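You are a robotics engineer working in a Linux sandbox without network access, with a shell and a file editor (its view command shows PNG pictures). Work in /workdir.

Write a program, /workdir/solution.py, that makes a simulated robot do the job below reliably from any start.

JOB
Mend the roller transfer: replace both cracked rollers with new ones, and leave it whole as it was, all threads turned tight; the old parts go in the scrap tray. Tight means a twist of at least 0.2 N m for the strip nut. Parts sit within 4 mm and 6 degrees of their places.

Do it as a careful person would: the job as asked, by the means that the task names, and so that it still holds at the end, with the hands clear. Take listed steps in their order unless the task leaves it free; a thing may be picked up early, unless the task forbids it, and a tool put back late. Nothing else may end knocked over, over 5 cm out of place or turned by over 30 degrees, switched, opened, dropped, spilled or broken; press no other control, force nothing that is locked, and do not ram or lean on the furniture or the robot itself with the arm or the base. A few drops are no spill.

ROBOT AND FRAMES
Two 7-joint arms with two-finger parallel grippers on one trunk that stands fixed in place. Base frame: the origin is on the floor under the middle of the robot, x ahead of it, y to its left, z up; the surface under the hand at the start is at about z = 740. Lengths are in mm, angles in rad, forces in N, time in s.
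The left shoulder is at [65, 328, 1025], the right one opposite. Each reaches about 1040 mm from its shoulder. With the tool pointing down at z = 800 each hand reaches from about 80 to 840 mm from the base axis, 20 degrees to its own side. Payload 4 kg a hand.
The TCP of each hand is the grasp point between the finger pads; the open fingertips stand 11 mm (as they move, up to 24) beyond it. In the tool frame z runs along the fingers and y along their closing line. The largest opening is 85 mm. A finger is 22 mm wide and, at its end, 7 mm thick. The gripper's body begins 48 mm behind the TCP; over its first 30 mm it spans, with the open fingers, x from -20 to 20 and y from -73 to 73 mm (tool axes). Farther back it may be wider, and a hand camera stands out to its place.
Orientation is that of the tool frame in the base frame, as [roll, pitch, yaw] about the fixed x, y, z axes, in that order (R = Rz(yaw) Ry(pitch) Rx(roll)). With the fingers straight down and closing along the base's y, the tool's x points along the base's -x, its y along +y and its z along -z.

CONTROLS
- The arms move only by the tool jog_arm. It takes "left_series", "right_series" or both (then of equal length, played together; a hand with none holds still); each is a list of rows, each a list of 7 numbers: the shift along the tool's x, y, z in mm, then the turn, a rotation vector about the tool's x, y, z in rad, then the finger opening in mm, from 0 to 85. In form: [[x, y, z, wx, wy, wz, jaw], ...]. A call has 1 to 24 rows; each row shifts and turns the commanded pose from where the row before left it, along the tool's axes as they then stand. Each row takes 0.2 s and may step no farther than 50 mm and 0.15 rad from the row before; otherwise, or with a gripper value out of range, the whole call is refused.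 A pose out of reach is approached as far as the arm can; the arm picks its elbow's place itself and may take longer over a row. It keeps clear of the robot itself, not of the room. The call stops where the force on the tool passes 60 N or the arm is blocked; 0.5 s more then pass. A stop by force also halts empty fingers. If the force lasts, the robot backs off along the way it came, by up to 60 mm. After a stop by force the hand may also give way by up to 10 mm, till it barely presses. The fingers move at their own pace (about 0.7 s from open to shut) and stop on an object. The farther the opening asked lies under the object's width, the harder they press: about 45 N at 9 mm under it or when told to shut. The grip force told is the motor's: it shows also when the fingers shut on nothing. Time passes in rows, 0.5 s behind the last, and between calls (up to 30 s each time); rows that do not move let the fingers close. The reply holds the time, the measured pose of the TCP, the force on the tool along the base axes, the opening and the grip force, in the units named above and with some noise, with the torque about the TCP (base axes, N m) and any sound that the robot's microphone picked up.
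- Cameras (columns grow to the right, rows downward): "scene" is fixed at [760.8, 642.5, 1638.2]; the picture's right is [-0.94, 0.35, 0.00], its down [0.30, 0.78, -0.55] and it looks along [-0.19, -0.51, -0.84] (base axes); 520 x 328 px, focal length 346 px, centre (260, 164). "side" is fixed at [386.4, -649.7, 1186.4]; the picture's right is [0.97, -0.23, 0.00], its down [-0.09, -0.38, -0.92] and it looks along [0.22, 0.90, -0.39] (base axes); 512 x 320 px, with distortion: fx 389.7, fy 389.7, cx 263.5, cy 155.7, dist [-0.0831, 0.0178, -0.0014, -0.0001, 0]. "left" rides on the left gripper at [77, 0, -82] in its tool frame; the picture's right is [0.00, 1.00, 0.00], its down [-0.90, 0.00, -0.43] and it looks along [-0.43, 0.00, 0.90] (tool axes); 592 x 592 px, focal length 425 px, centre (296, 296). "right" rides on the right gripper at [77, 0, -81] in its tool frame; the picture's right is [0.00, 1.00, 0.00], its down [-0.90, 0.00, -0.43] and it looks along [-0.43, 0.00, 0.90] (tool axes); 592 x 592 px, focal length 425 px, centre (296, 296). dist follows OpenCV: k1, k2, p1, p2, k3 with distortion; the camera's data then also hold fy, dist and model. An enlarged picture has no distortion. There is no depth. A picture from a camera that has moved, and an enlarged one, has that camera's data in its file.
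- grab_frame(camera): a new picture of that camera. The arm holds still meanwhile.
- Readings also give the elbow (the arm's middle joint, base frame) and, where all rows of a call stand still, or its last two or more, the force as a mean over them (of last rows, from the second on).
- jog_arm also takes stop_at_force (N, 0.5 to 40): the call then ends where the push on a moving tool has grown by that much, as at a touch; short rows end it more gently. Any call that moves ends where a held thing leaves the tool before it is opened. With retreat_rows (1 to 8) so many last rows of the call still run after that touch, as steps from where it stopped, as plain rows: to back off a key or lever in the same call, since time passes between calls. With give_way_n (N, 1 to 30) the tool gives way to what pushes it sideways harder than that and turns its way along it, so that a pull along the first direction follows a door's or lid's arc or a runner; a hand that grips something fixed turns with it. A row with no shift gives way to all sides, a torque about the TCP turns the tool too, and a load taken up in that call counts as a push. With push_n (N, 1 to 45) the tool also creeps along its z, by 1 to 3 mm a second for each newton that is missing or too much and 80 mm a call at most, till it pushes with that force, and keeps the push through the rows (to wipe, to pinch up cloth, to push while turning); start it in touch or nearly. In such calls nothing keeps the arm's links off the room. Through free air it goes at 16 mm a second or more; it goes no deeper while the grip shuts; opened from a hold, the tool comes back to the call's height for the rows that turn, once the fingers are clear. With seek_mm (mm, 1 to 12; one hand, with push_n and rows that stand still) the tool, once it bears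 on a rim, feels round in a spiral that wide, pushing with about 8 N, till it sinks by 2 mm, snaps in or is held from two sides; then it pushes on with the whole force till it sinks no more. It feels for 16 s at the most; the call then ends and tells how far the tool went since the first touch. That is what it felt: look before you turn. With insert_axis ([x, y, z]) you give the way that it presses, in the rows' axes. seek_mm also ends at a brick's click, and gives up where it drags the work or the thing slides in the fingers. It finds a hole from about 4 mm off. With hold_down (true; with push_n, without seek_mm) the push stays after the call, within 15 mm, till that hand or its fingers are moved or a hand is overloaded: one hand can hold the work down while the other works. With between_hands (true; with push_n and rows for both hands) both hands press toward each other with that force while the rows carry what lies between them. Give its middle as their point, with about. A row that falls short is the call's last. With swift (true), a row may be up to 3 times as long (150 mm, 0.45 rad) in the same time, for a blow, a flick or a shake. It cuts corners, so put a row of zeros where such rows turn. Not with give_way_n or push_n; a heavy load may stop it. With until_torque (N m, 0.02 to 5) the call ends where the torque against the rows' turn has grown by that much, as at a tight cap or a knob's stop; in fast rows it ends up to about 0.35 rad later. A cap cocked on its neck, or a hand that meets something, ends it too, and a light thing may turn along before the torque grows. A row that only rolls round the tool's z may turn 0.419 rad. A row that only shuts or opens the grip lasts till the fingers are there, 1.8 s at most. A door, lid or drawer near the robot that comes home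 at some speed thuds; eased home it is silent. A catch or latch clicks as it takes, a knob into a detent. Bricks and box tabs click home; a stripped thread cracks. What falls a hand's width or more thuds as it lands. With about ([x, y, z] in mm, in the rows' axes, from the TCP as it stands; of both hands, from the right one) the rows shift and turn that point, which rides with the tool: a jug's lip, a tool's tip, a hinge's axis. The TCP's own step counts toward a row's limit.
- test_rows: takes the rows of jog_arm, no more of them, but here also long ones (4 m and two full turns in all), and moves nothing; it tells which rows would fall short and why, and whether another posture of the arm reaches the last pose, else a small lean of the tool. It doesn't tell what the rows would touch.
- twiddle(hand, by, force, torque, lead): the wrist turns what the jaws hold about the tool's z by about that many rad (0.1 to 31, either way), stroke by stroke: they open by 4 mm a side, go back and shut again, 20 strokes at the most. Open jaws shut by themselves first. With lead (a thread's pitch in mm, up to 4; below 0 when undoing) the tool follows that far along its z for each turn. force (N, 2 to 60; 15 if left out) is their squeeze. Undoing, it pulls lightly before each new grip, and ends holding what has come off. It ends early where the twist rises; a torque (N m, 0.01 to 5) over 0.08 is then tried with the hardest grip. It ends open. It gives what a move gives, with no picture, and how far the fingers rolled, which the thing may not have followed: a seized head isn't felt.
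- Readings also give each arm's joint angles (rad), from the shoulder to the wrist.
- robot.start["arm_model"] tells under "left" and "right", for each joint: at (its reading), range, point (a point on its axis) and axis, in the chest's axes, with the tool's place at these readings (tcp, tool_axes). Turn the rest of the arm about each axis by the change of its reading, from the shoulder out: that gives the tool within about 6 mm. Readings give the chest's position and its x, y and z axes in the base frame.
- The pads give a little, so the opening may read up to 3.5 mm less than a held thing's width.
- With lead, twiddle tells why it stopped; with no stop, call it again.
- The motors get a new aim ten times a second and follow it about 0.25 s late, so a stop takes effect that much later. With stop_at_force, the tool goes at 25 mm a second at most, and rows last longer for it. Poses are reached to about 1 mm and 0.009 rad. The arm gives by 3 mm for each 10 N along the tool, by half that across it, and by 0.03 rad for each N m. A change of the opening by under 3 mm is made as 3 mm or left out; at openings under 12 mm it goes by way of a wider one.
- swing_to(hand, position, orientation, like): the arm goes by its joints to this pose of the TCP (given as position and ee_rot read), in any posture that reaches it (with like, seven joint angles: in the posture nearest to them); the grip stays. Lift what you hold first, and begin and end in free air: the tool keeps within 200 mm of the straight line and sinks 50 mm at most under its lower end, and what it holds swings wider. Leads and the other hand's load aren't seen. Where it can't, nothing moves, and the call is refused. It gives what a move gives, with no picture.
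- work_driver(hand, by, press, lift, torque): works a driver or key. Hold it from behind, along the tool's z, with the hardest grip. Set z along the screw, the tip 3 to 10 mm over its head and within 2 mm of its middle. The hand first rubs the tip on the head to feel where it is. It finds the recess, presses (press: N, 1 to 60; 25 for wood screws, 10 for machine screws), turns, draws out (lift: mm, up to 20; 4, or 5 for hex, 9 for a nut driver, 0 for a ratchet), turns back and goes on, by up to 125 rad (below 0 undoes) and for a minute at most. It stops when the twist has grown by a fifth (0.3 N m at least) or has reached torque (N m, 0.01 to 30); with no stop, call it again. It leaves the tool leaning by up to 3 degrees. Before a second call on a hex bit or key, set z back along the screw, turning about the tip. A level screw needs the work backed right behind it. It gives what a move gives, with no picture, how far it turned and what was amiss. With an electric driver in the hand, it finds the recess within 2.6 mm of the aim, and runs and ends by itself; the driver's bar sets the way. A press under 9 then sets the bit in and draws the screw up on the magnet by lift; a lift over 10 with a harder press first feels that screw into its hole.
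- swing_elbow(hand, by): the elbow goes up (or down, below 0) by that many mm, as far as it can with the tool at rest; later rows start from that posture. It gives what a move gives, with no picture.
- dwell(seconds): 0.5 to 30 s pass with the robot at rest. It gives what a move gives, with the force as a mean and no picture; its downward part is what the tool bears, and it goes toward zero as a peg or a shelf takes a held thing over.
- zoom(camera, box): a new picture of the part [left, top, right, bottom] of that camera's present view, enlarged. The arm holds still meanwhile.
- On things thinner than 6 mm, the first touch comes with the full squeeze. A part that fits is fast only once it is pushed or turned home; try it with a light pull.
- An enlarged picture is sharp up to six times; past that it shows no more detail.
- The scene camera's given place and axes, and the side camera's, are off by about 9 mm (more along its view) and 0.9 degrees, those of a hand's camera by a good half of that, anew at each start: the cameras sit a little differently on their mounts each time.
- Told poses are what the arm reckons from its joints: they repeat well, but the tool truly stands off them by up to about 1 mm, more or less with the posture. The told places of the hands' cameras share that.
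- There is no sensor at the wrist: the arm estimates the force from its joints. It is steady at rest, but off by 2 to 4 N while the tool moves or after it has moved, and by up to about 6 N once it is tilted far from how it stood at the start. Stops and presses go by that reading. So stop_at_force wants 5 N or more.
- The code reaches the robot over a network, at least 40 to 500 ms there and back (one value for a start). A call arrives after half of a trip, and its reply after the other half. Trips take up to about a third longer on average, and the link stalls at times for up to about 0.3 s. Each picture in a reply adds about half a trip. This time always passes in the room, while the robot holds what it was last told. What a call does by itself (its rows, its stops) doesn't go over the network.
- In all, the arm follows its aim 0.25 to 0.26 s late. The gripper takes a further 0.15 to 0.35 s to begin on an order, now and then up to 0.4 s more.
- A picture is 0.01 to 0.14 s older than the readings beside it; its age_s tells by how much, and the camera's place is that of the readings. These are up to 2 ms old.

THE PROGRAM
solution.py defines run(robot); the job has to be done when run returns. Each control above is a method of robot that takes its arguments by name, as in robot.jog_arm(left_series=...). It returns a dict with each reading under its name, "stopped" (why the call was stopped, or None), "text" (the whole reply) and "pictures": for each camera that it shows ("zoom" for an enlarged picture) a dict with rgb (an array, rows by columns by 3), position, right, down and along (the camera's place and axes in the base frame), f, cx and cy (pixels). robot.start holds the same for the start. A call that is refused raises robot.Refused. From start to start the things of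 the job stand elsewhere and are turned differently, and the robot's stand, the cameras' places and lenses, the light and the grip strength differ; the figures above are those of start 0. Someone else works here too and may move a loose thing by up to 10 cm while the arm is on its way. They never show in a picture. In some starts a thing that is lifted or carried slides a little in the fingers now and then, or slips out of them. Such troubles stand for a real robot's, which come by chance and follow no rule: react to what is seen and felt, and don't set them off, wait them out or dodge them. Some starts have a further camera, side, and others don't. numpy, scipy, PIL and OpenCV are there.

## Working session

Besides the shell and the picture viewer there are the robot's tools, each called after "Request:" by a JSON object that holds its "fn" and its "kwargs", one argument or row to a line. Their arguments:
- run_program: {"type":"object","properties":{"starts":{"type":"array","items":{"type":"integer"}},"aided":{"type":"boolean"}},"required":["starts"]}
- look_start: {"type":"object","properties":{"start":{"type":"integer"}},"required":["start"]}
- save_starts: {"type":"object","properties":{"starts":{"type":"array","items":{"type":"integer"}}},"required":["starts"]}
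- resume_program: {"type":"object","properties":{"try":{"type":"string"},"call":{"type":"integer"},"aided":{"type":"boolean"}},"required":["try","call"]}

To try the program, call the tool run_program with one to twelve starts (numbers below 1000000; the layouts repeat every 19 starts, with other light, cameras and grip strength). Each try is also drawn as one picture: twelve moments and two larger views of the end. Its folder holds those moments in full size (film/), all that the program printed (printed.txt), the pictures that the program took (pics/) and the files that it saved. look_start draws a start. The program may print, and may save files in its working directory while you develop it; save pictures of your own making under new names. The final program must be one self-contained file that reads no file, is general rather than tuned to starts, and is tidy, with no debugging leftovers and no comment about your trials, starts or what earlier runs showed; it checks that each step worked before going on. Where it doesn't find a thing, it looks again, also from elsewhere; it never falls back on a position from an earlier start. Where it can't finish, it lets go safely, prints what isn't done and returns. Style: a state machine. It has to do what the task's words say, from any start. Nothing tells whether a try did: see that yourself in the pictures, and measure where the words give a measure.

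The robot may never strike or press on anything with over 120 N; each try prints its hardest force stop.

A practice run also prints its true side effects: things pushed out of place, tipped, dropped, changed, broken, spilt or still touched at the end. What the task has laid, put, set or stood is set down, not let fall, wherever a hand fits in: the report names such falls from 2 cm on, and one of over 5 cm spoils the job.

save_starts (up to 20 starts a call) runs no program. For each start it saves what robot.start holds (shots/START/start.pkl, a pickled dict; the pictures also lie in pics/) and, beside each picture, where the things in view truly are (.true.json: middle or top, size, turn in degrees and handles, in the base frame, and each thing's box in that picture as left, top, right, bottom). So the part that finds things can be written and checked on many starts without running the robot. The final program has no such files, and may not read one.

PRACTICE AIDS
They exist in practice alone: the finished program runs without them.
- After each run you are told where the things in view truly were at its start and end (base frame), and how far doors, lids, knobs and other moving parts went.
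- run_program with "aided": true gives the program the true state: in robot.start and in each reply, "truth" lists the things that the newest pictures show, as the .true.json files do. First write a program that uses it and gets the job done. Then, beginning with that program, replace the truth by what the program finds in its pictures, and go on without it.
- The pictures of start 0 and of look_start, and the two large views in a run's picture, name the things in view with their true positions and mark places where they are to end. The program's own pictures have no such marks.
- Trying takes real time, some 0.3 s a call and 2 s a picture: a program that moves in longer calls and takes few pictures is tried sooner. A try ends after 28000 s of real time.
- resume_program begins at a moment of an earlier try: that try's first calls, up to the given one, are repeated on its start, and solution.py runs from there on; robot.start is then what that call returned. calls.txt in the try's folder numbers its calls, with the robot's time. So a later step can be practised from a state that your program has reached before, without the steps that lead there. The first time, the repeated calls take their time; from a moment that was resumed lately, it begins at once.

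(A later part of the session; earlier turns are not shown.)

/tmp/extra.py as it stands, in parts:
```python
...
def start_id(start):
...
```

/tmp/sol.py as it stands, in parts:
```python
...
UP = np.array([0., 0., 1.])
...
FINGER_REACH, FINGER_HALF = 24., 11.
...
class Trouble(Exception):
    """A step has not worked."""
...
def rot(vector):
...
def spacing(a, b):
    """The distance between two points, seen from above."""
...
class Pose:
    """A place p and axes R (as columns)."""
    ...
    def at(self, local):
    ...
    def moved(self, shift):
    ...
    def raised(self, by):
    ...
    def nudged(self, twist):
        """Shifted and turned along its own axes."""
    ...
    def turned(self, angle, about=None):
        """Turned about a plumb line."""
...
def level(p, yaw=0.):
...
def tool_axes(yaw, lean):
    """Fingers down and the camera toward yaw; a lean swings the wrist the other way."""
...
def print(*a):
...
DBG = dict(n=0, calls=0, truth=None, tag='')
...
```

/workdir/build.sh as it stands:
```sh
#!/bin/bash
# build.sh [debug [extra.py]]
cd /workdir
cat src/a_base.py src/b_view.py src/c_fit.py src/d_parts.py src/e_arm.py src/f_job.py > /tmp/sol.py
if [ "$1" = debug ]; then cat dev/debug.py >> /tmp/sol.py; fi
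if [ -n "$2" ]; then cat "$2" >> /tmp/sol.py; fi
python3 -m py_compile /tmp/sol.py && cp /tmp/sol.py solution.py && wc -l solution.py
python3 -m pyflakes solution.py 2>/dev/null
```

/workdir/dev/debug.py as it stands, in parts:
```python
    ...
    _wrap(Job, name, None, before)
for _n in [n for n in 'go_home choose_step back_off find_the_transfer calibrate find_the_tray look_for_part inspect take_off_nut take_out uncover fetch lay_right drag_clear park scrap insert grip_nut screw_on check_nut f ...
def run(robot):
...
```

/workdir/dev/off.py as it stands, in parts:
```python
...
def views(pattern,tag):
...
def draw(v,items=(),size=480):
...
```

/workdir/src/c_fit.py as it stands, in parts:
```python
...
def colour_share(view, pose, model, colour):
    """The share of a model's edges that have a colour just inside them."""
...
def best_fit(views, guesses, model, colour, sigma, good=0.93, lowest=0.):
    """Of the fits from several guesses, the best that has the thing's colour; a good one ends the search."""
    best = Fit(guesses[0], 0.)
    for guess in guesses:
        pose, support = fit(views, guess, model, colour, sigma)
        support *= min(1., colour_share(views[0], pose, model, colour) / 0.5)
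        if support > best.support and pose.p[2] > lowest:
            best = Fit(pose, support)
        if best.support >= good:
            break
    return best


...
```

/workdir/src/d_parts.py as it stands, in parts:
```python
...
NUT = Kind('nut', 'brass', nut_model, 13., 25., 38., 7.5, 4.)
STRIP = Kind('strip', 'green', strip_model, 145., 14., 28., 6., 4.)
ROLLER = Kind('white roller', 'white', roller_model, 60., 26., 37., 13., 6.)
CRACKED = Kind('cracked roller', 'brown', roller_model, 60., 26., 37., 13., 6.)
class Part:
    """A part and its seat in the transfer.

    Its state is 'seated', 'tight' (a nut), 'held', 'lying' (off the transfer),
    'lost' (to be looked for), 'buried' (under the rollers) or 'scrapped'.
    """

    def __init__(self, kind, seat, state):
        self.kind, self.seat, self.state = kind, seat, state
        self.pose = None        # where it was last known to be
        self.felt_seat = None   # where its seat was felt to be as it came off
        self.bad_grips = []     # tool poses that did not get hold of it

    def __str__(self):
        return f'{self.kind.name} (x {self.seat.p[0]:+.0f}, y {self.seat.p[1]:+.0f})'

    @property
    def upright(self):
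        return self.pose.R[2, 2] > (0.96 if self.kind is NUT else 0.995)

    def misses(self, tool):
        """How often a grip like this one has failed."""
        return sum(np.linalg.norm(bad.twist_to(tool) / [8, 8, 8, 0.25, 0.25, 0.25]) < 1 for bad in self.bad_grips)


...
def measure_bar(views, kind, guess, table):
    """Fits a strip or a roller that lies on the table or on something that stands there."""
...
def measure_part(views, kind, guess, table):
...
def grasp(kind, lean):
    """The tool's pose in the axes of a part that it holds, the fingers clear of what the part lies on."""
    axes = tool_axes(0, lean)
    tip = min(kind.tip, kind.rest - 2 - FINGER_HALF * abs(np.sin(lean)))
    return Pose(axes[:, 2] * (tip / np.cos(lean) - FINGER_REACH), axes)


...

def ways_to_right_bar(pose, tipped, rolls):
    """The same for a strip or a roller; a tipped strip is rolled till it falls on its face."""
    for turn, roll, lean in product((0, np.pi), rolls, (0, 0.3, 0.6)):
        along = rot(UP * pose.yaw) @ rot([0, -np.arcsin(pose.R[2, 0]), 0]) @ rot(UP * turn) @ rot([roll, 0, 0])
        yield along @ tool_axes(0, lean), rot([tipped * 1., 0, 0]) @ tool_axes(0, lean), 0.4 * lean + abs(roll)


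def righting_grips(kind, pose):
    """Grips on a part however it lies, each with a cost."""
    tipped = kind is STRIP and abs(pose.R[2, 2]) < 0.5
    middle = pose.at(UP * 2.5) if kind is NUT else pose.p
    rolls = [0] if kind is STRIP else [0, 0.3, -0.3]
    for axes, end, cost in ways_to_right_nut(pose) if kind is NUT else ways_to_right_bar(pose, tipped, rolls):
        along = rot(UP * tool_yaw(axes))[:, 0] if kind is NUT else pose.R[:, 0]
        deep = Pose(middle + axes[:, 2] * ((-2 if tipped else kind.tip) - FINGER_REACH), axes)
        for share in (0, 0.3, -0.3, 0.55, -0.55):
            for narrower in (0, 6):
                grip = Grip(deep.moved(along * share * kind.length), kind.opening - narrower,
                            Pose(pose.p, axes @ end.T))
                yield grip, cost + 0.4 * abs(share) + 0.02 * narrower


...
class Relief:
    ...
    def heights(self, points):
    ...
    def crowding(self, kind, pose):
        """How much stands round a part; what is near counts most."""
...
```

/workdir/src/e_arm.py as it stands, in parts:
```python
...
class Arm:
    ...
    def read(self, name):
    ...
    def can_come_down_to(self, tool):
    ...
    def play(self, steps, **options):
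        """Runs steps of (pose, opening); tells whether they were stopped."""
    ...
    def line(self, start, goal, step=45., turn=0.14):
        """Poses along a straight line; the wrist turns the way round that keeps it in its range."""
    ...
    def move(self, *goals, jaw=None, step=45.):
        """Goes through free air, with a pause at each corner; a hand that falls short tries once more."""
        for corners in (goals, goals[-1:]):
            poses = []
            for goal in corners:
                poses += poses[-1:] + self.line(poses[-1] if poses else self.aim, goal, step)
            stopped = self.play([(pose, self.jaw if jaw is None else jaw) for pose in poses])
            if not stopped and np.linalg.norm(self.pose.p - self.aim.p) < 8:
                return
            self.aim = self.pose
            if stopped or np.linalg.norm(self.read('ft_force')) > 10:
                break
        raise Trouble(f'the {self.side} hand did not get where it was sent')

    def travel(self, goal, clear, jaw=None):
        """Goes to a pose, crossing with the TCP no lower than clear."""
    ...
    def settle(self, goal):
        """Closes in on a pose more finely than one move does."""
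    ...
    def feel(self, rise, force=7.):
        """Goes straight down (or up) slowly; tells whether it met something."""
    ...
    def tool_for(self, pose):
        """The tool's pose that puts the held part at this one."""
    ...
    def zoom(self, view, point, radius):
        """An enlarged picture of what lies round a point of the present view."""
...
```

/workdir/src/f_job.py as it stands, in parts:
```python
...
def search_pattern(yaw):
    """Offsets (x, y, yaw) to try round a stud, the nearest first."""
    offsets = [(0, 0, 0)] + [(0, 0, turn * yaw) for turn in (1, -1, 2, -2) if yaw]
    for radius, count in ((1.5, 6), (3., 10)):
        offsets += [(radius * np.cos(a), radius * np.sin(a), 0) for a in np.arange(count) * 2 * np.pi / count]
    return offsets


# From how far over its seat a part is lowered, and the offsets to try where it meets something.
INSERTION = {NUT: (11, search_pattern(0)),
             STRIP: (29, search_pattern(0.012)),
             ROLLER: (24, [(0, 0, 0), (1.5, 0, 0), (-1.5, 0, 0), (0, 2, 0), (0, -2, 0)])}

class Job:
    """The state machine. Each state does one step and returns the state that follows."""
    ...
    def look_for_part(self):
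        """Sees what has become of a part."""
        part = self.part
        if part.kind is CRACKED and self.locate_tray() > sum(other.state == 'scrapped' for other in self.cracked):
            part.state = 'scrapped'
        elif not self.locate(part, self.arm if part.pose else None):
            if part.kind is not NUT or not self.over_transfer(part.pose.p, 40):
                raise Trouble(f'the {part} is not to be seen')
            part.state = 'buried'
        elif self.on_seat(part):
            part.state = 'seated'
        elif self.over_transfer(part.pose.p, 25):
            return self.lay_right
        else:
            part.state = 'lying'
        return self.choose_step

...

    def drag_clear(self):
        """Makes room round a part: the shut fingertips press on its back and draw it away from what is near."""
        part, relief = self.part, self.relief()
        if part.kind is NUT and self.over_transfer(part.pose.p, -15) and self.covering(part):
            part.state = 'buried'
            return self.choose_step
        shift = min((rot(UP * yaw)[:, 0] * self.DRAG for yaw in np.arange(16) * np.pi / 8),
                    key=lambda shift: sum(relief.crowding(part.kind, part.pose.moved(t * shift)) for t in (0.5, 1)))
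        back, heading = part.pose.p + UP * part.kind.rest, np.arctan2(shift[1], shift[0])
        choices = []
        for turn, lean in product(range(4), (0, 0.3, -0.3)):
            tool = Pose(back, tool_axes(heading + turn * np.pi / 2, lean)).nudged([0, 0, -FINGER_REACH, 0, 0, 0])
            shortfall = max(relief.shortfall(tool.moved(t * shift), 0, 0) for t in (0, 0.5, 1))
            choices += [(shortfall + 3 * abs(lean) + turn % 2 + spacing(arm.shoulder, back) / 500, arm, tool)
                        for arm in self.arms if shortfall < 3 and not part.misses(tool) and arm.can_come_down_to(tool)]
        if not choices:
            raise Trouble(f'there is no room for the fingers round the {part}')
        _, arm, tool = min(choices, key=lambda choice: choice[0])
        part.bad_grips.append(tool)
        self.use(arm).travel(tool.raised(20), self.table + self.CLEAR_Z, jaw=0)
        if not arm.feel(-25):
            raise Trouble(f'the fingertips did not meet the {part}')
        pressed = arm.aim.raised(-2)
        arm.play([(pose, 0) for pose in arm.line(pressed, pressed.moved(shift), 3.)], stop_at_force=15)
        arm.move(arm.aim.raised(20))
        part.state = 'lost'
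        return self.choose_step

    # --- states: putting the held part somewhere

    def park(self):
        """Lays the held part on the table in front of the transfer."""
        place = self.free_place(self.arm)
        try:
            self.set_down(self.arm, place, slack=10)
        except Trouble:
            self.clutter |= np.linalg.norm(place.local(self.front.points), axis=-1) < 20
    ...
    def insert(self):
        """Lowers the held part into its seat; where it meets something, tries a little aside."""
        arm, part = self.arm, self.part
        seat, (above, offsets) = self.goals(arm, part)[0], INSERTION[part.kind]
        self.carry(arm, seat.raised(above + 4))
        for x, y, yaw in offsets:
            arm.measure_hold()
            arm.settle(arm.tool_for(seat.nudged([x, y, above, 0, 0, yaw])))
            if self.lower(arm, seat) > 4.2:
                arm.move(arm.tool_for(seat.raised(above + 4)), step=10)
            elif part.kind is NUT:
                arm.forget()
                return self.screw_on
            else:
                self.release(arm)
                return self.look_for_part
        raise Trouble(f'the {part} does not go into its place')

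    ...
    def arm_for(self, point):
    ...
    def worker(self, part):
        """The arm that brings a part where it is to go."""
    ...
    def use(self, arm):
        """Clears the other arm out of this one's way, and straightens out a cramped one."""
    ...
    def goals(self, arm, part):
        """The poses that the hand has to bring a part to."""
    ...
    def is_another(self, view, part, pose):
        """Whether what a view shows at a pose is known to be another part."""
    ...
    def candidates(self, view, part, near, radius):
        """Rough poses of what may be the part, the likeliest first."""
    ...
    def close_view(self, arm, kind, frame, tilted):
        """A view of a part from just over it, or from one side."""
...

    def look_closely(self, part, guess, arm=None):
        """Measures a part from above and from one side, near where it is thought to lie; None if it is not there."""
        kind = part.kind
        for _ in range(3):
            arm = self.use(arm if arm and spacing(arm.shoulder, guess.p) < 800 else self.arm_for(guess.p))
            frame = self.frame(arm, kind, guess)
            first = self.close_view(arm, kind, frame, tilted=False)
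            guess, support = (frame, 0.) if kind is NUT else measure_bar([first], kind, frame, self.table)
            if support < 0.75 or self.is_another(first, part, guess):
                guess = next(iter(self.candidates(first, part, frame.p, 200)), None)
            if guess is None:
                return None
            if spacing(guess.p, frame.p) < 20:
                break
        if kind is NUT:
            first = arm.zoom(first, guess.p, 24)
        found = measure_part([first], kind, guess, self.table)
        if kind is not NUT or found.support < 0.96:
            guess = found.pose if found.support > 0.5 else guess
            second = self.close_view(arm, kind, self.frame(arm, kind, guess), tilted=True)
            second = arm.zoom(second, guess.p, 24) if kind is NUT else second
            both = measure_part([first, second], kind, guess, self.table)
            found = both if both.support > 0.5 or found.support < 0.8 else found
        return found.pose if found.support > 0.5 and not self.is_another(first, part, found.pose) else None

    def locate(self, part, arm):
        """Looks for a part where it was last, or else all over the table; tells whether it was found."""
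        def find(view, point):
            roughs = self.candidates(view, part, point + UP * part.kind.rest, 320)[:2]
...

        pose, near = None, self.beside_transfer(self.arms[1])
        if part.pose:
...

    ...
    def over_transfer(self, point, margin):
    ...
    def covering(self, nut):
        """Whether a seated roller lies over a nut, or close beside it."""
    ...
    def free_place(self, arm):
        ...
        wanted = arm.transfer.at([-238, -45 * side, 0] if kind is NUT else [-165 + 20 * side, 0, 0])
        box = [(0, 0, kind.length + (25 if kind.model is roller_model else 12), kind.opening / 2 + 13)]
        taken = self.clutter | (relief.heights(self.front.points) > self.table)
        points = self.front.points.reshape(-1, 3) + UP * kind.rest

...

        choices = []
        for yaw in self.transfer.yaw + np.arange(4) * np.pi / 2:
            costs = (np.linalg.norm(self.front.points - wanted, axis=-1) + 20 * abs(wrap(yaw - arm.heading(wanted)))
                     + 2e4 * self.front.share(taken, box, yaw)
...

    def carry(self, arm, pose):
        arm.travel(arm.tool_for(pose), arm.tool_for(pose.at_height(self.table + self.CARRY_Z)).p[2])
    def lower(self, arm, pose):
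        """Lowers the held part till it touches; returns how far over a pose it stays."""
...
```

View /workdir/v/t.png

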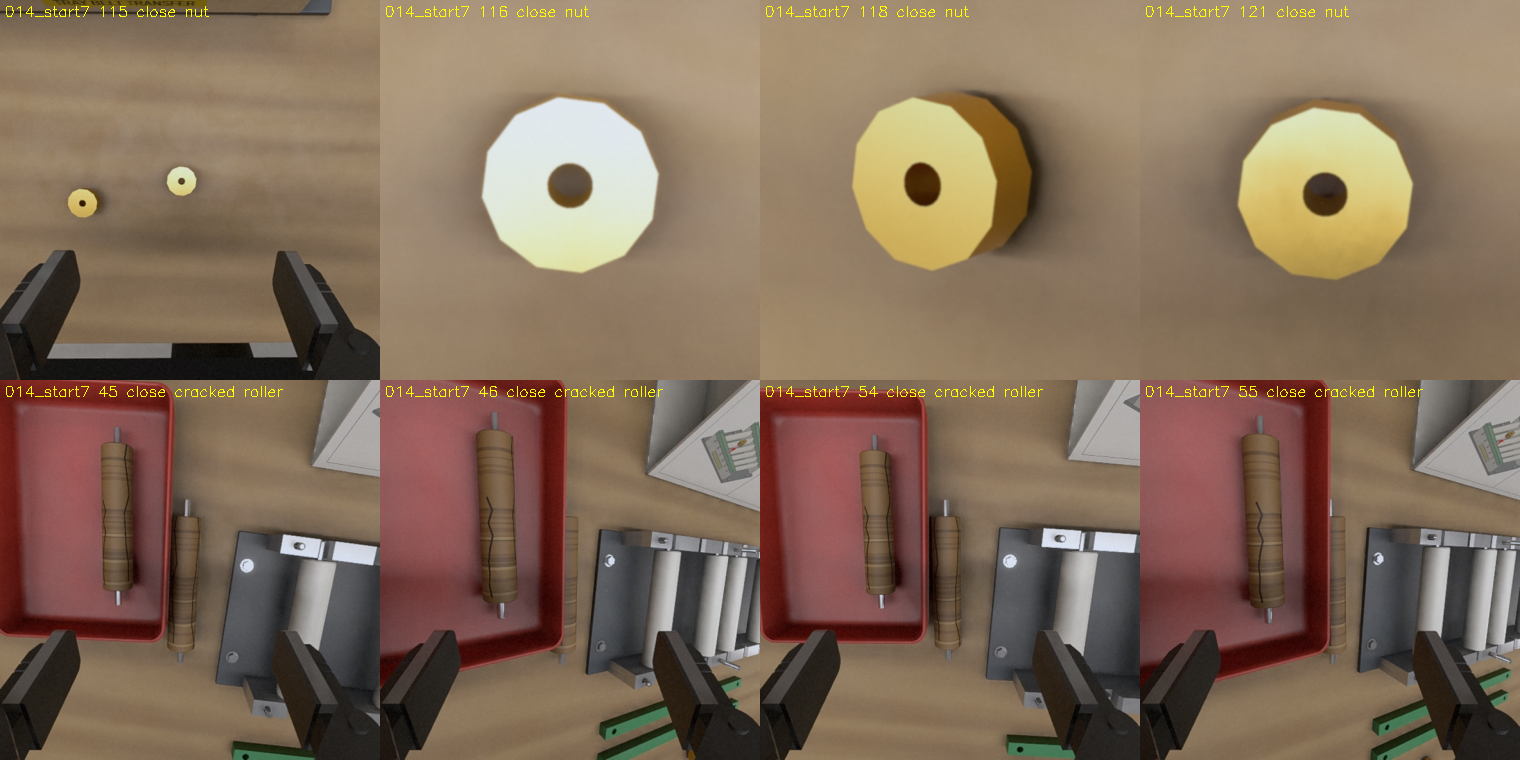

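```bash
cd /workdir && rm -rf src_014 && cp -r src src_014 && python3 - <<'E'
import re
def sub(f,a,b):
    s=open(f).read(); assert s.count(a)==1,(f,a,s.count(a)); open(f,'w').write(s.replace(a,b))
# colour check over all views
sub('src/c_fit.py',"support *= min(1., colour_share(views[0], pose, model, colour) / 0.5)",
    "support *= min(1., max(colour_share(view, pose, model, colour) for view in views) / 0.5)")
# move
sub('src/e_arm.py','''        for corners in (goals, goals[-1:]):
            poses = []''','''        for corners, slack in ((goals, 3), (goals[-1:], 8)):
            poses = []''')
sub('src/e_arm.py','''            if not stopped and np.linalg.norm(self.pose.p - self.aim.p) < 8:
                return
            self.aim = self.pose
            if stopped or np.linalg.norm(self.read('ft_force')) > 10:
                break
''','''            touching = np.linalg.norm(self.read('ft_force')) > 8
            if not stopped and np.linalg.norm(self.pose.p - self.aim.p) < (8 if touching else slack):
                return
            self.aim = self.pose
            if stopped or touching:
                break
''')
# tipped strips
sub('src/d_parts.py','''    def misses(self, tool):''','''    @property
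    def tipped(self):
        return self.kind is STRIP and abs(self.pose.R[2, 2]) < 0.5

    def misses(self, tool):''')
sub('src/d_parts.py','''def ways_to_right_bar(pose, tipped, rolls):
    """The same for a strip or a roller; a tipped strip is rolled till it falls on its face."""''','''def ways_to_right_bar(pose, rolls):
    """The same for a strip or a roller."""''')
sub('src/d_parts.py',"rot([tipped * 1., 0, 0]) @ tool_axes(0, lean)","tool_axes(0, lean)")
sub('src/d_parts.py',"    tipped = kind is STRIP and abs(pose.R[2, 2]) < 0.5\n","")
sub('src/d_parts.py',"ways_to_right_bar(pose, tipped, rolls):\n        along","ways_to_right_bar(pose, rolls):\n        along")
sub('src/d_parts.py',"((-2 if tipped else kind.tip) - FINGER_REACH)","(kind.tip - FINGER_REACH)")
f='src/f_job.py'
sub(f,'''            raise Trouble(f'the {part} is not to be seen')
        arm = self.worker(part)
        pose = self.frame''','''            raise Trouble(f'the {part} is not to be seen')
        if part.tipped:
            return self.tip_over
        arm = self.worker(part)
        pose = self.frame''')
s=open(f).read()
a=s.index('    def drag_clear(self):'); b=s.index('    # --- states: putting the held part somewhere')
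s=s[:a]+'''    def drag_clear(self):
        """Makes room round a part by drawing it away from what is near."""
        part, relief = self.part, self.relief()
        if part.kind is NUT and self.over_transfer(part.pose.p, -15) and self.covering(part):
            part.state = 'buried'
            return self.choose_step
        shift = min((rot(UP * yaw)[:, 0] * self.DRAG for yaw in np.arange(16) * np.pi / 8),
                    key=lambda way: sum(relief.crowding(part.kind, part.pose.moved(t * way)) for t in (0.5, 1)))
        if not self.draw(part.pose.p + UP * part.kind.rest, shift, range(4)):
            raise Trouble(f'there is no room for the fingers round the {part}')
        return self.look_for_part

    def tip_over(self):
        """Tips a strip from its side onto its face by drawing its upper edge to where the table is free."""
        pose = level(self.part.pose.p, self.part.pose.yaw)
        for side in (pose, pose.turned(np.pi)):
            beside = side.at([[x, y, 0] for x in range(-145, 146, 10) for y in (0, 12, 24)])
            free = pose.p[2] < self.table + 11 and self.relief().heights(beside).max() <= self.table
            if free and self.draw(side.at([0, 9.5, 7]), side.R[:, 1] * self.DRAG, (1, 3)):
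                return self.look_for_part
        return self.lay_right

'''+s[b:]
s=s.replace('''    def carry(self, arm, pose):''','''    def draw(self, point, shift, quarter_turns):
        """Presses the shut fingertips on a point of the part and draws it along; tells whether there was room."""
        part, relief, choices = self.part, self.relief(), []
        for turn, lean in product(quarter_turns, (0, 0.3, -0.3)):
            axes = tool_axes(np.arctan2(shift[1], shift[0]) + turn * np.pi / 2, lean)
            tool = Pose(point - FINGER_REACH * axes[:, 2], axes)
            shortfall = max(relief.shortfall(tool.moved(t * shift), 0, 0) for t in (0, 0.5, 1))
            if shortfall < 3 and not part.misses(tool):
                choices += [(shortfall + 3 * abs(lean) + turn % 2 + spacing(arm.shoulder, point) / 500, arm, tool)
                            for arm in self.arms if arm.can_come_down_to(tool)]
        if not choices:
            return False
        _, arm, tool = min(choices, key=lambda choice: choice[0])
        part.bad_grips.append(tool)
        self.use(arm).travel(tool.raised(20), self.table + self.CLEAR_Z, jaw=0)
        arm.settle(tool.raised(12))
        if not arm.feel(-17):
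            raise Trouble(f'the fingertips did not meet the {part}')
        pressed = arm.aim.raised(-3)
        arm.play([(pose, 0) for pose in [pressed] + arm.line(pressed, pressed.moved(shift), 3.)], stop_at_force=20)
        arm.move(arm.aim.raised(20))
        part.pose, part.state = part.pose.moved(0.7 * shift), 'lost'
        return True

    def carry(self, arm, pose):''')
open(f,'w').write(s)
# insertion
sub(f,'''    offsets = [(0, 0, 0)] + [(0, 0, turn * yaw) for turn in (1, -1, 2, -2) if yaw]
    for radius, count in ((1.5, 6), (3., 10)):''','''    offsets = [(0, 0, 0), (0, 1.2, 0), (0, -1.2, 0)] + [(0, 0, turn * yaw) for turn in (1, -1, 2, -2) if yaw]
    for radius, count in ((1.6, 6), (3., 10)):''')
sub(f,'''# From how far over its seat a part is lowered, and the offsets to try where it meets something.
INSERTION = {NUT: (11, search_pattern(0)),
             STRIP: (29, search_pattern(0.012)),
             ROLLER: (24, [''','''# From how far over its seat a part is lowered, how high it may stay, and the offsets to try if it stays higher.
INSERTION = {NUT: (11, 4.2, search_pattern(0)),
             STRIP: (29, 2.4, search_pattern(0.012)),
             ROLLER: (24, 4.2, [''')
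sub(f,"seat, (above, offsets) = ","seat, (above, slack, offsets) = ")
sub(f,'''            if self.lower(arm, seat) > 4.2:
                arm.move(arm.tool_for(seat.raised(above + 4)), step=10)
''','''            gap = self.lower(arm, seat)
            if not -3 < gap < slack:
                arm.move(arm.tool_for(seat.raised(above + 4)), step=10)
                if gap < 0:
                    raise Trouble(f'the {part} sinks deeper than its place')
''')
# rollers lie along the table's edge
sub(f,'''        for yaw in self.transfer.yaw + np.arange(4) * np.pi / 2:
            costs''','''        for yaw in self.transfer.yaw + np.arange(0, 4, 2 if rolls else 1) * np.pi / 2:
            costs''')
sub(f,'''        box = [(0, 0, kind.length + (25 if kind.model is roller_model else 12), kind.opening / 2 + 13)]
''','''        rolls = kind in (ROLLER, CRACKED)   # these are laid so that they cannot roll toward the table's edge
        box = [(0, 0, kind.length + (25 if rolls else 12), kind.opening / 2 + 13)]
''')
s=open(f).read()
a=s.index('    def look_closely(self'); b=s.index('    def locate(self, part, arm):')
s=s[:a]+'''    def look_closely(self, part, guess, arm=None):
        """Measures a part from above and from one side, near where it is thought to lie; None if it is not there."""
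        kind, tilted = part.kind, False
        for _ in range(4):
            arm = self.use(arm if arm and spacing(arm.shoulder, guess.p) < 800 else self.arm_for(guess.p))
            frame = self.frame(arm, kind, guess)
            first = self.close_view(arm, kind, frame, tilted)
            seen, support = (None, 0.) if kind is NUT else measure_bar([first], kind, frame, self.table)
            if support < 0.75 or self.is_another(first, part, seen):
                seen = next(iter(self.candidates(first, part, frame.p, 200)), None)
            if seen is None and tilted:
                return None
            guess, tilted = seen or guess, tilted or seen is None
            if seen and spacing(seen.p, frame.p) < 20:
                break
        if kind is NUT:
            first = arm.zoom(first, guess.p, 24)
        found = measure_part([first], kind, guess, self.table)
        if kind is not NUT or found.support < 0.96:
            guess = found.pose if found.support > 0.5 else guess
            second = self.close_view(arm, kind, self.frame(arm, kind, guess), not tilted)
            second = arm.zoom(second, guess.p, 24) if kind is NUT else second
            both = measure_part([first, second], kind, guess, self.table)
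            found = both if both.support > 0.5 or found.support < 0.8 else found
        return found.pose if found.support > 0.5 and not self.is_another(first, part, found.pose) else None

'''+s[b:]
open(f,'w').write(s)
sub('dev/debug.py','lay_right drag_clear','lay_right drag_clear tip_over')
E
grep -c "HOLD nut.*False" runs/014_*/log.txt | tr '\n' ' '; grep -h "HOLD nut.*True" runs/014_*/log.txt | wc -l
```

```text
runs/014_start0/log.txt:0 runs/014_start1/log.txt:0 runs/014_start11/log.txt:0 runs/014_start13/log.txt:0 runs/014_start14/log.txt:0 runs/014_start16/log.txt:0 runs/014_start17/log.txt:0 runs/014_start18/log.txt:0 runs/014_start5/log.txt:0 runs/014_start6/log.txt:0 runs/014_start7/log.txt:0 runs/014_start8/log.txt:0 42
```

```bash
cd /workdir && cat > /tmp/plan.py <<'E'
CHAOS_SEED = 3
def chaos_plan(rng, start):
    s = start_id(start)
    if s in (0, 2, 3): DBG['tip'] = True; return {}, 1300
    if s in (4, 9, 10): DBG['flip'] = True; return {}, 1400
    return {'white roller': (0.8, 2), 'cracked roller': (0.8, 2)}, 1200
_fetch2 = Job.fetch
def fetch(s):
    part = s.part
    if DBG.get('tip') and part.kind is STRIP and getattr(part, 'tips', 0) < 3:
        if s.locate(part, s.worker(part)) and not part.tipped:
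            part.tips = getattr(part, 'tips', 0) + 1
            pose = level(part.pose.p, part.pose.yaw)
            for side in (pose, pose.turned(np.pi)):
                beside = side.at([[x, y, 0] for x in range(-145, 146, 10) for y in (0, 12, 24)])
                if s.relief().heights(beside).max() <= s.table and s.draw(side.at([0, 11, 6]), side.R[:, 1] * s.DRAG, (1, 3)):
                    print('    FORCED TIP'); return s.look_for_part
    if DBG.get('flip') and part.kind is NUT and getattr(part, 'flips', 0) < 4:
        if s.locate(part, s.worker(part)):
            if part.pose.R[2, 2] < -0.9: part.flips = 9
            else:
                part.flips = getattr(part, 'flips', 0) + 1
                part.pose = part.pose.nudged([0, 0, 5, np.pi, 0, 0])
                print('    FORCED FLIP'); return s.lay_right
    return _fetch2(s)
Job.fetch = fetch
E
cat dev/chaos.py dev/ids.py /tmp/plan.py > /tmp/extra.py; ./build.sh debug /tmp/extra.py
```

```text
1808 solution.py
```

Request:
{"fn": "run_program", "kwargs": {
  "starts": [0,2,3,4,9,10,12,15],
  "aided": true
}}

```text
start 0: the program ran to its end; ended at 1319 s after 605 calls; force stops 0; side effects: none; picture: runs/015_start0/film.png
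truly, at the start (base frame, mm): white roller middle [620.0, 260.0, 777.0], turned -90.0 degrees; white roller middle [650.0, -114.0, 765.0], turned -90.0 degrees; white roller middle [620.0, 172.0, 777.0], turned -90.0 degrees; white roller middle [620.0, 128.0, 777.0], turned -90.0 degrees; white roller middle [650.0, -166.0, 765.0], turned -90.0 degrees; white roller middle [620.0, 40.0, 777.0], turned -90.0 degrees; guide strip middle [551.0, 150.0, 792.0], turned -90.0 degrees; guide strip middle [689.0, 150.0, 792.0], turned -90.0 degrees; strip nut middle [551.0, 150.0, 805.0], turned -90.0 degrees; strip nut middle [689.0, 150.0, 805.0], turned -90.0 degrees; cracked roller middle [620.0, 216.0, 777.0], turned -90.0 degrees; cracked roller middle [620.0, 84.0, 777.0], turned -90.0 degrees; scrap tray top [551.0, 470.0, 744.0], turned -103.0 degrees; scrap tray middle [551.0, 470.0, 760.0], turned -103.0 degrees
truly, at the end (base frame, mm): white roller middle [620.0, 260.0, 777.0], turned -90.0 degrees; white roller middle [620.0, 84.0, 777.0], turned -90.0 degrees; white roller middle [620.0, 172.0, 777.0], turned -90.0 degrees; white roller middle [620.0, 128.0, 777.0], turned -90.0 degrees; white roller middle [620.0, 216.0, 777.0], turned -90.0 degrees; white roller middle [620.0, 40.0, 777.0], turned -90.0 degrees; guide strip middle [429.0, 153.0, 746.0], turned -91.0 degrees; guide strip middle [443.0, 156.0, 747.0], turned -91.0 degrees; strip nut middle [381.0, 197.0, 747.0], turned 157.0 degrees; strip nut middle [382.0, 107.0, 747.0], turned 158.0 degrees; cracked roller middle [544.0, 445.0, 757.0], turned -103.0 degrees; cracked roller middle [559.0, 491.0, 757.0], turned -103.0 degrees; scrap tray top [551.0, 470.0, 744.0], turned -103.0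 degrees; scrap tray middle [551.0, 470.0, 760.0], turned -103.0 degrees; leaflet middle [879.0, 136.0, 873.0], turned -79.0 degrees
chaos {} 1300
tip_over: the fingertips did not meet the strip (x +69, y +0)
tip_over: the fingertips did not meet the strip (x +69, y +0)
tip_over: the fingertips did not meet the strip (x +69, y +0)
tip_over: the fingertips did not meet the strip (x +69, y +0)
fetch: the strip (x +69, y +0) is not to be seen
time cap [('nut (x -69, y +0)', 'lying'), ('nut (x +69, y +0)', 'lying'), ('strip (x -69, y +0)', 'lying'), ('strip (x +69, y +0)', 'lying'), ('cracked roller (x +0, y +66)', 'scrapped'), ('cracked roller (x +0, y -66)', 'scrapped')]

start 2: the program ran to its end; ended at 1250 s after 571 calls; force stops 0; side effects: none; picture: runs/015_start2/film.png
truly, at the start (base frame, mm): white roller middle [570.0, 160.0, 777.0], turned -90.0 degrees; white roller middle [600.0, -213.0, 765.0], turned -90.0 degrees; white roller middle [570.0, 72.0, 777.0], turned -90.0 degrees; white roller middle [570.0, 28.0, 777.0], turned -90.0 degrees; white roller middle [600.0, -266.0, 765.0], turned -90.0 degrees; white roller middle [570.0, -60.0, 777.0], turned -90.0 degrees; guide strip middle [501.0, 50.0, 792.0], turned -90.0 degrees; guide strip middle [639.0, 50.0, 792.0], turned -90.0 degrees; strip nut middle [501.0, 50.0, 805.0], turned -90.0 degrees; strip nut middle [639.0, 50.0, 805.0], turned -90.0 degrees; cracked roller middle [570.0, 116.0, 777.0], turned -90.0 degrees; cracked roller middle [570.0, -16.0, 777.0], turned -90.0 degrees; scrap tray top [511.0, 361.0, 744.0], turned -60.0 degrees; scrap tray middle [511.0, 361.0, 760.0], turned -60.0 degrees
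truly, at the end (base frame, mm): white roller middle [570.0, 160.0, 777.0], turned -90.0 degrees; white roller middle [569.0, -16.0, 777.0], turned -90.0 degrees; white roller middle [570.0, 72.0, 777.0], turned -90.0 degrees; white roller middle [570.0, 28.0, 777.0], turned -90.0 degrees; white roller middle [568.0, 116.0, 777.0], turned -90.0 degrees; white roller middle [570.0, -60.0, 777.0], turned -90.0 degrees; guide strip middle [501.0, 50.0, 792.0], turned -90.0 degrees; guide strip middle [639.0, 51.0, 792.0], turned -90.0 degrees; strip nut middle [501.0, 50.0, 805.0], turned 135.0 degrees; strip nut middle [639.0, 50.0, 805.0], turned 51.0 degrees; cracked roller middle [522.0, 342.0, 757.0], turned -60.0 degrees; cracked roller middle [501.0, 380.0, 757.0], turned -60.0 degrees; scrap tray top [511.0, 361.0, 744.0], turned -60.0 degrees; scrap tray middle [511.0, 361.0, 760.0], turned -60.0 degrees
chaos {} 1300
fetch: the fingertips did not meet the strip (x +69, y +0)
fetch: the fingertips did not meet the strip (x +69, y +0)
fetch: the fingertips did not meet the strip (x -69, y +0)
The transfer is mended.

start 3: the program ran to its end; ended at 1305 s after 625 calls; force stops 0; side effects: none; picture: runs/015_start3/film.png
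truly, at the start (base frame, mm): white roller middle [670.0, 110.0, 777.0], turned -90.0 degrees; white roller middle [700.0, -264.0, 765.0], turned -90.0 degrees; white roller middle [670.0, 22.0, 777.0], turned -90.0 degrees; white roller middle [670.0, -22.0, 777.0], turned -90.0 degrees; white roller middle [700.0, -316.0, 765.0], turned -90.0 degrees; white roller middle [670.0, -110.0, 777.0], turned -90.0 degrees; guide strip middle [601.0, 0.0, 792.0], turned -90.0 degrees; guide strip middle [739.0, 0.0, 792.0], turned -90.0 degrees; strip nut middle [601.0, 0.0, 805.0], turned -90.0 degrees; strip nut middle [739.0, 0.0, 805.0], turned -90.0 degrees; cracked roller middle [670.0, 66.0, 777.0], turned -90.0 degrees; cracked roller middle [670.0, -66.0, 777.0], turned -90.0 degrees; scrap tray top [640.0, 337.0, 744.0], turned -101.0 degrees; scrap tray middle [640.0, 337.0, 760.0], turned -101.0 degrees
truly, at the end (base frame, mm): white roller middle [670.0, 110.0, 777.0], turned -90.0 degrees; white roller middle [668.0, -66.0, 777.0], turned -90.0 degrees; white roller middle [670.0, 22.0, 777.0], turned -90.0 degrees; white roller middle [670.0, -22.0, 777.0], turned -90.0 degrees; white roller middle [669.0, 66.0, 777.0], turned -90.0 degrees; white roller middle [670.0, -110.0, 777.0], turned -90.0 degrees; guide strip middle [601.0, 0.0, 792.0], turned -90.0 degrees; guide strip middle [740.0, 0.0, 792.0], turned -90.0 degrees; strip nut middle [601.0, 0.0, 805.0], turned 130.0 degrees; strip nut middle [739.0, 0.0, 805.0], turned -126.0 degrees; cracked roller middle [635.0, 313.0, 757.0], turned -101.0 degrees; cracked roller middle [649.0, 361.0, 757.0], turned -101.0 degrees; scrap tray top [640.0, 337.0, 744.0], turned -101.0 degrees; scrap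 tray middle [640.0, 337.0, 760.0], turned -101.0 degrees; leaflet middle [976.0, 94.0, 873.0], turned -83.0 degrees
chaos {} 1300
fetch: the fingertips did not meet the strip (x +69, y +0)
fetch: the fingertips did not meet the strip (x -69, y +0)
fetch: the fingertips did not meet the strip (x -69, y +0)
fetch: the fingertips did not meet the strip (x -69, y +0)
time cap [('nut (x -69, y +0)', 'tight'), ('nut (x +69, y +0)', 'tight'), ('cracked roller (x +0, y +66)', 'scrapped'), ('cracked roller (x +0, y -66)', 'scrapped')]

start 4: the program ran to its end; ended at 1414 s after 545 calls; force stops 0; side effects: none; picture: runs/015_start4/film.png
truly, at the start (base frame, mm): white roller middle [570.0, 160.0, 777.0], turned -90.0 degrees; white roller middle [600.0, -213.0, 765.0], turned -90.0 degrees; white roller middle [570.0, 72.0, 777.0], turned -90.0 degrees; white roller middle [570.0, 28.0, 777.0], turned -90.0 degrees; white roller middle [600.0, -266.0, 765.0], turned -90.0 degrees; white roller middle [570.0, -60.0, 777.0], turned -90.0 degrees; guide strip middle [501.0, 50.0, 792.0], turned -90.0 degrees; guide strip middle [639.0, 50.0, 792.0], turned -90.0 degrees; strip nut middle [501.0, 50.0, 805.0], turned -90.0 degrees; strip nut middle [639.0, 50.0, 805.0], turned -90.0 degrees; cracked roller middle [570.0, 116.0, 777.0], turned -90.0 degrees; cracked roller middle [570.0, -16.0, 777.0], turned -90.0 degrees; scrap tray top [542.0, 356.0, 744.0], turned -71.0 degrees; scrap tray middle [542.0, 356.0, 760.0], turned -71.0 degrees; leaflet middle [891.0, 125.0, 873.0], turned -95.0 degrees
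truly, at the end (base frame, mm): white roller middle [570.0, 160.0, 777.0], turned -90.0 degrees; white roller middle [570.0, -15.0, 777.0], turned -90.0 degrees; white roller middle [570.0, 72.0, 777.0], turned -90.0 degrees; white roller middle [570.0, 28.0, 777.0], turned -90.0 degrees; white roller middle [568.0, 117.0, 777.0], turned -90.0 degrees; white roller middle [570.0, -60.0, 777.0], turned -90.0 degrees; guide strip middle [501.0, 50.0, 792.0], turned 90.0 degrees; guide strip middle [639.0, 50.0, 792.0], turned -90.0 degrees; strip nut middle [501.0, 50.0, 805.0], turned 43.0 degrees; strip nut middle [639.0, 50.0, 805.0], turned 94.0 degrees; cracked roller middle [551.0, 335.0, 757.0], turned -71.0 degrees; cracked roller middle [534.0, 379.0, 757.0], turned -71.0 degrees; scrap tray top [542.0, 356.0, 744.0], turned -71.0 degrees; scrap tray middle [542.0, 356.0, 760.0], turned -71.0 degrees
chaos {} 1400
The transfer is mended.

start 9: the program ran to its end; ended at 1076 s after 473 calls; force stops 0; side effects: none; picture: runs/015_start9/film.png
truly, at the start (base frame, mm): white roller middle [570.0, 260.0, 777.0], turned -90.0 degrees; white roller middle [600.0, -113.0, 765.0], turned -90.0 degrees; white roller middle [570.0, 172.0, 777.0], turned -90.0 degrees; white roller middle [570.0, 128.0, 777.0], turned -90.0 degrees; white roller middle [600.0, -166.0, 765.0], turned -90.0 degrees; white roller middle [570.0, 40.0, 777.0], turned -90.0 degrees; guide strip middle [501.0, 150.0, 792.0], turned -90.0 degrees; guide strip middle [639.0, 150.0, 792.0], turned -90.0 degrees; strip nut middle [501.0, 150.0, 805.0], turned -90.0 degrees; strip nut middle [639.0, 150.0, 805.0], turned -90.0 degrees; cracked roller middle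 [570.0, 216.0, 777.0], turned -90.0 degrees; cracked roller middle [570.0, 84.0, 777.0], turned -90.0 degrees; scrap tray top [570.0, 470.0, 744.0], turned -71.0 degrees; scrap tray middle [570.0, 470.0, 760.0], turned -71.0 degrees
truly, at the end (base frame, mm): white roller middle [570.0, 260.0, 777.0], turned -90.0 degrees; white roller middle [570.0, 84.0, 777.0], turned -90.0 degrees; white roller middle [570.0, 172.0, 777.0], turned -90.0 degrees; white roller middle [570.0, 128.0, 777.0], turned -90.0 degrees; white roller middle [570.0, 216.0, 777.0], turned -90.0 degrees; white roller middle [570.0, 40.0, 777.0], turned -90.0 degrees; guide strip middle [501.0, 150.0, 792.0], turned -90.0 degrees; guide strip middle [639.0, 151.0, 792.0], turned -90.0 degrees; strip nut middle [331.0, 194.0, 752.0], turned -178.0 degrees; strip nut middle [639.0, 150.0, 805.0], turned -30.0 degrees; cracked roller middle [578.0, 446.0, 757.0], turned -71.0 degrees; cracked roller middle [560.0, 494.0, 757.0], turned -71.0 degrees; scrap tray top [570.0, 470.0, 744.0], turned -71.0 degrees; scrap tray middle [570.0, 470.0, 760.0], turned -71.0 degrees
chaos {} 1400
lay_right: the nut (x +69, y +0) has slipped out of the fingers
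fetch: the left hand did not get where it was sent
look_for_part: the left hand did not get where it was sent
look_for_part: the left hand did not get where it was sent
look_for_part: the left hand did not get where it was sent
look_for_part: the left hand did not get where it was sent
look_for_part: the left hand did not get where it was sent
look_for_part: the left hand did not get where it was sent
look_for_part: the left hand did not get where it was sent
look_for_part: the left hand did not get where it was sent
look_for_part: the left hand did not get where it was sent
look_for_part: the left hand did not get where it was sent
look_for_part: the left hand did not get where it was sent
look_for_part: the left hand did not get where it was sent
look_for_part: the left hand did not get where it was sent
look_for_part: the left hand did not get where it was sent
look_for_part: the left hand did not get where it was sent
look_for_part: the left hand did not get where it was sent
look_for_part: the left hand did not get where it was sent
look_for_part: the left hand did not get where it was sent
look_for_part: the left hand did not get where it was sent
look_for_part: the left hand did not get where it was sent
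look_for_part: the left hand did not get where it was sent
look_for_part: the left hand did not get where it was sent
look_for_part: the left hand did not get where it was sent
look_for_part: the left hand did not get where it was sent
look_for_part: the left hand did not get where it was sent
look_for_part: the left hand did not get where it was sent
look_for_part: the left hand did not get where it was sent
look_for_part: the left hand did not get where it was sent
look_for_part: the left hand did not get where it was sent
look_for_part: the left hand did not get where it was sent
Not done: the nut (x -69, y +0) is lost.

start 10: the program ran to its end; ended at 1412 s after 594 calls; force stops 0; side effects: none; picture: runs/015_start10/film.png
truly, at the start (base frame, mm): white roller middle [570.0, 110.0, 777.0], turned -90.0 degrees; white roller middle [600.0, -264.0, 765.0], turned -90.0 degrees; white roller middle [570.0, 22.0, 777.0], turned -90.0 degrees; white roller middle [570.0, -22.0, 777.0], turned -90.0 degrees; white roller middle [600.0, -316.0, 765.0], turned -90.0 degrees; white roller middle [570.0, -110.0, 777.0], turned -90.0 degrees; guide strip middle [501.0, 0.0, 792.0], turned -90.0 degrees; guide strip middle [639.0, 0.0, 792.0], turned -90.0 degrees; strip nut middle [501.0, 0.0, 805.0], turned -90.0 degrees; strip nut middle [639.0, 0.0, 805.0], turned -90.0 degrees; cracked roller middle [570.0, 66.0, 777.0], turned -90.0 degrees; cracked roller middle [570.0, -66.0, 777.0], turned -90.0 degrees; scrap tray top [621.0, 309.0, 744.0], turned -61.0 degrees; scrap tray middle [621.0, 309.0, 760.0], turned -61.0 degrees; leaflet middle [900.0, -98.0, 873.0], turned -94.0 degrees
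truly, at the end (base frame, mm): white roller middle [569.0, 110.0, 777.0], turned -90.0 degrees; white roller middle [569.0, -66.0, 777.0], turned -90.0 degrees; white roller middle [570.0, 22.0, 777.0], turned -90.0 degrees; white roller middle [570.0, -22.0, 777.0], turned -90.0 degrees; white roller middle [569.0, 66.0, 777.0], turned -90.0 degrees; white roller middle [570.0, -110.0, 777.0], turned -90.0 degrees; guide strip middle [501.0, 0.0, 792.0], turned -90.0 degrees; guide strip middle [639.0, 1.0, 792.0], turned -90.0 degrees; strip nut middle [501.0, 0.0, 805.0], turned 154.0 degrees; strip nut middle [639.0, 0.0, 805.0], turned 44.0 degrees; cracked roller middle [636.0, 288.0, 757.0], turned -61.0 degrees; cracked roller middle [610.0, 329.0, 757.0], turned -60.0 degrees; scrap tray middle [622.0, 309.0, 760.0], turned -61.0 degrees; leaflet middle [900.0, -98.0, 873.0], turned -94.0 degrees
chaos {} 1400
time cap [('nut (x -69, y +0)', 'tight'), ('nut (x +69, y +0)', 'tight'), ('cracked roller (x +0, y +66)', 'scrapped'), ('cracked roller (x +0, y -66)', 'scrapped')]

start 12: the program ran to its end; ended at 1372 s after 546 calls; force stops 0; side effects: none; picture: runs/015_start12/film.png
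truly, at the start (base frame, mm): white roller middle [620.0, 60.0, 777.0], turned -90.0 degrees; white roller middle [650.0, -313.0, 765.0], turned -90.0 degrees; white roller middle [620.0, -28.0, 777.0], turned -90.0 degrees; white roller middle [620.0, -72.0, 777.0], turned -90.0 degrees; white roller middle [650.0, -366.0, 765.0], turned -90.0 degrees; white roller middle [620.0, -160.0, 777.0], turned -90.0 degrees; guide strip middle [551.0, -50.0, 792.0], turned -90.0 degrees; guide strip middle [689.0, -50.0, 792.0], turned -90.0 degrees; strip nut middle [551.0, -50.0, 805.0], turned -90.0 degrees; strip nut middle [689.0, -50.0, 805.0], turned -90.0 degrees; cracked roller middle [620.0, 16.0, 777.0], turned -90.0 degrees; cracked roller middle [620.0, -116.0, 777.0], turned -90.0 degrees; scrap tray top [557.0, 268.0, 744.0], turned -121.0 degrees; scrap tray middle [557.0, 268.0, 760.0], turned -121.0 degrees
truly, at the end (base frame, mm): white roller middle [620.0, 60.0, 777.0], turned -90.0 degrees; white roller middle [618.0, -116.0, 777.0], turned 90.0 degrees; white roller middle [620.0, -28.0, 777.0], turned -90.0 degrees; white roller middle [620.0, -71.0, 777.0], turned -90.0 degrees; white roller middle [619.0, 16.0, 777.0], turned -90.0 degrees; white roller middle [620.0, -160.0, 777.0], turned -90.0 degrees; guide strip middle [551.0, -50.0, 792.0], turned -90.0 degrees; guide strip middle [689.0, -49.0, 792.0], turned -90.0 degrees; strip nut middle [382.0, -2.0, 747.0], turned -159.0 degrees; strip nut middle [689.0, -50.0, 805.0], turned -125.0 degrees; cracked roller middle [562.0, 244.0, 757.0], turned -119.0 degrees; cracked roller middle [570.0, 292.0, 757.0], turned 60.0 degrees; scrap tray top [558.0, 272.0, 744.0], turned -120.0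 degrees; leaflet middle [957.0, 67.0, 873.0], turned -85.0 degrees; scrap tray middle [558.0, 272.0, 760.0], turned -120.0 degrees
chaos {'white roller': (0.8, 2), 'cracked roller': (0.8, 2)} 1200
chaos drops cracked roller (x +0, y +66) at [-79. 298. 126.]
scrap: the cracked roller (x +0, y +66) has slipped out of the fingers
chaos drops cracked roller (x +0, y -66) at [-47. 255. 120.]
scrap: the cracked roller (x +0, y -66) has slipped out of the fingers
drag_clear: there is no room for the fingers round the cracked roller (x +0, y -66)
drag_clear: there is no room for the fingers round the cracked roller (x +0, y -66)
chaos drops cracked roller (x +0, y -66) at [-278.    1.  126.]
park: the cracked roller (x +0, y -66) has slipped out of the fingers
chaos drops white roller (x +0, y +66) at [  27. -257.  126.]
insert: the white roller (x +0, y +66) has slipped out of the fingers
chaos drops white roller (x +0, y -66) at [  14. -150.  126.]
insert: the white roller (x +0, y -66) has slipped out of the fingers
chaos drops white roller (x +0, y -66) at [  4. -94. 126.]
insert: the white roller (x +0, y -66) has slipped out of the fingers
time cap [('nut (x -69, y +0)', 'lying'), ('nut (x +69, y +0)', 'tight'), ('cracked roller (x +0, y +66)', 'scrapped'), ('cracked roller (x +0, y -66)', 'scrapped')]

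start 15: the program ran to its end; ended at 1243 s after 493 calls; force stops 0; side effects: none; picture: runs/015_start15/film.png
truly, at the start (base frame, mm): white roller middle [570.0, 160.0, 777.0], turned -90.0 degrees; white roller middle [600.0, -213.0, 765.0], turned -90.0 degrees; white roller middle [570.0, 72.0, 777.0], turned -90.0 degrees; white roller middle [570.0, 28.0, 777.0], turned -90.0 degrees; white roller middle [600.0, -266.0, 765.0], turned -90.0 degrees; white roller middle [570.0, -60.0, 777.0], turned -90.0 degrees; guide strip middle [501.0, 50.0, 792.0], turned -90.0 degrees; guide strip middle [639.0, 50.0, 792.0], turned -90.0 degrees; strip nut middle [501.0, 50.0, 805.0], turned -90.0 degrees; strip nut middle [639.0, 50.0, 805.0], turned -90.0 degrees; cracked roller middle [570.0, 116.0, 777.0], turned -90.0 degrees; cracked roller middle [570.0, -16.0, 777.0], turned -90.0 degrees; scrap tray top [639.0, 396.0, 744.0], turned -56.0 degrees; scrap tray middle [639.0, 396.0, 760.0], turned -56.0 degrees
truly, at the end (base frame, mm): white roller middle [570.0, 160.0, 777.0], turned -90.0 degrees; white roller middle [600.0, -213.0, 765.0], turned -90.0 degrees; white roller middle [570.0, 72.0, 777.0], turned -90.0 degrees; white roller middle [570.0, 28.0, 777.0], turned -90.0 degrees; white roller middle [600.0, -266.0, 765.0], turned -90.0 degrees; white roller middle [570.0, -60.0, 777.0], turned -90.0 degrees; guide strip middle [383.0, 60.0, 746.0], turned -91.0 degrees; guide strip middle [288.0, 48.0, 746.0], turned 91.0 degrees; strip nut middle [428.0, 63.0, 747.0], turned 13.0 degrees; strip nut middle [331.0, 7.0, 747.0], turned -22.0 degrees; cracked roller middle [651.0, 377.0, 757.0], turned -56.0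 degrees; cracked roller middle [405.0, -665.0, 209.0], turned -25.0 degrees; scrap tray top [639.0, 396.0, 744.0], turned -56.0 degrees; scrap tray middle [639.0, 396.0, 760.0], turned -56.0 degrees
chaos {'white roller': (0.8, 2), 'cracked roller': (0.8, 2)} 1200
park: the nut (x -69, y +0) has slipped out of the fingers
chaos drops cracked roller (x +0, y -66) at [ 16.  47. 125.]
scrap: the cracked roller (x +0, y -66) has slipped out of the fingers
chaos drops cracked roller (x +0, y -66) at [-172. -181.  128.]
park: the cracked roller (x +0, y -66) has slipped out of the fingers
look_for_part: the cracked roller (x +0, y -66) is not to be seen
look_for_part: the cracked roller (x +0, y -66) is not to be seen
look_for_part: the cracked roller (x +0, y -66) is not to be seen
look_for_part: the cracked roller (x +0, y -66) is not to be seen
look_for_part: the cracked roller (x +0, y -66) is not to be seen
look_for_part: the cracked roller (x +0, y -66) is not to be seen
look_for_part: the cracked roller (x +0, y -66) is not to be seen
time cap [('nut (x -69, y +0)', 'lying'), ('nut (x +69, y +0)', 'lying'), ('strip (x -69, y +0)', 'lying'), ('strip (x +69, y +0)', 'lying'), ('cracked roller (x +0, y +66)', 'scrapped'), ('cracked roller (x +0, y -66)', 'lost'), ('white roller (x +0, y +66)', 'lying'), ('white roller (x +0, y -66)', 'lying')]
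```

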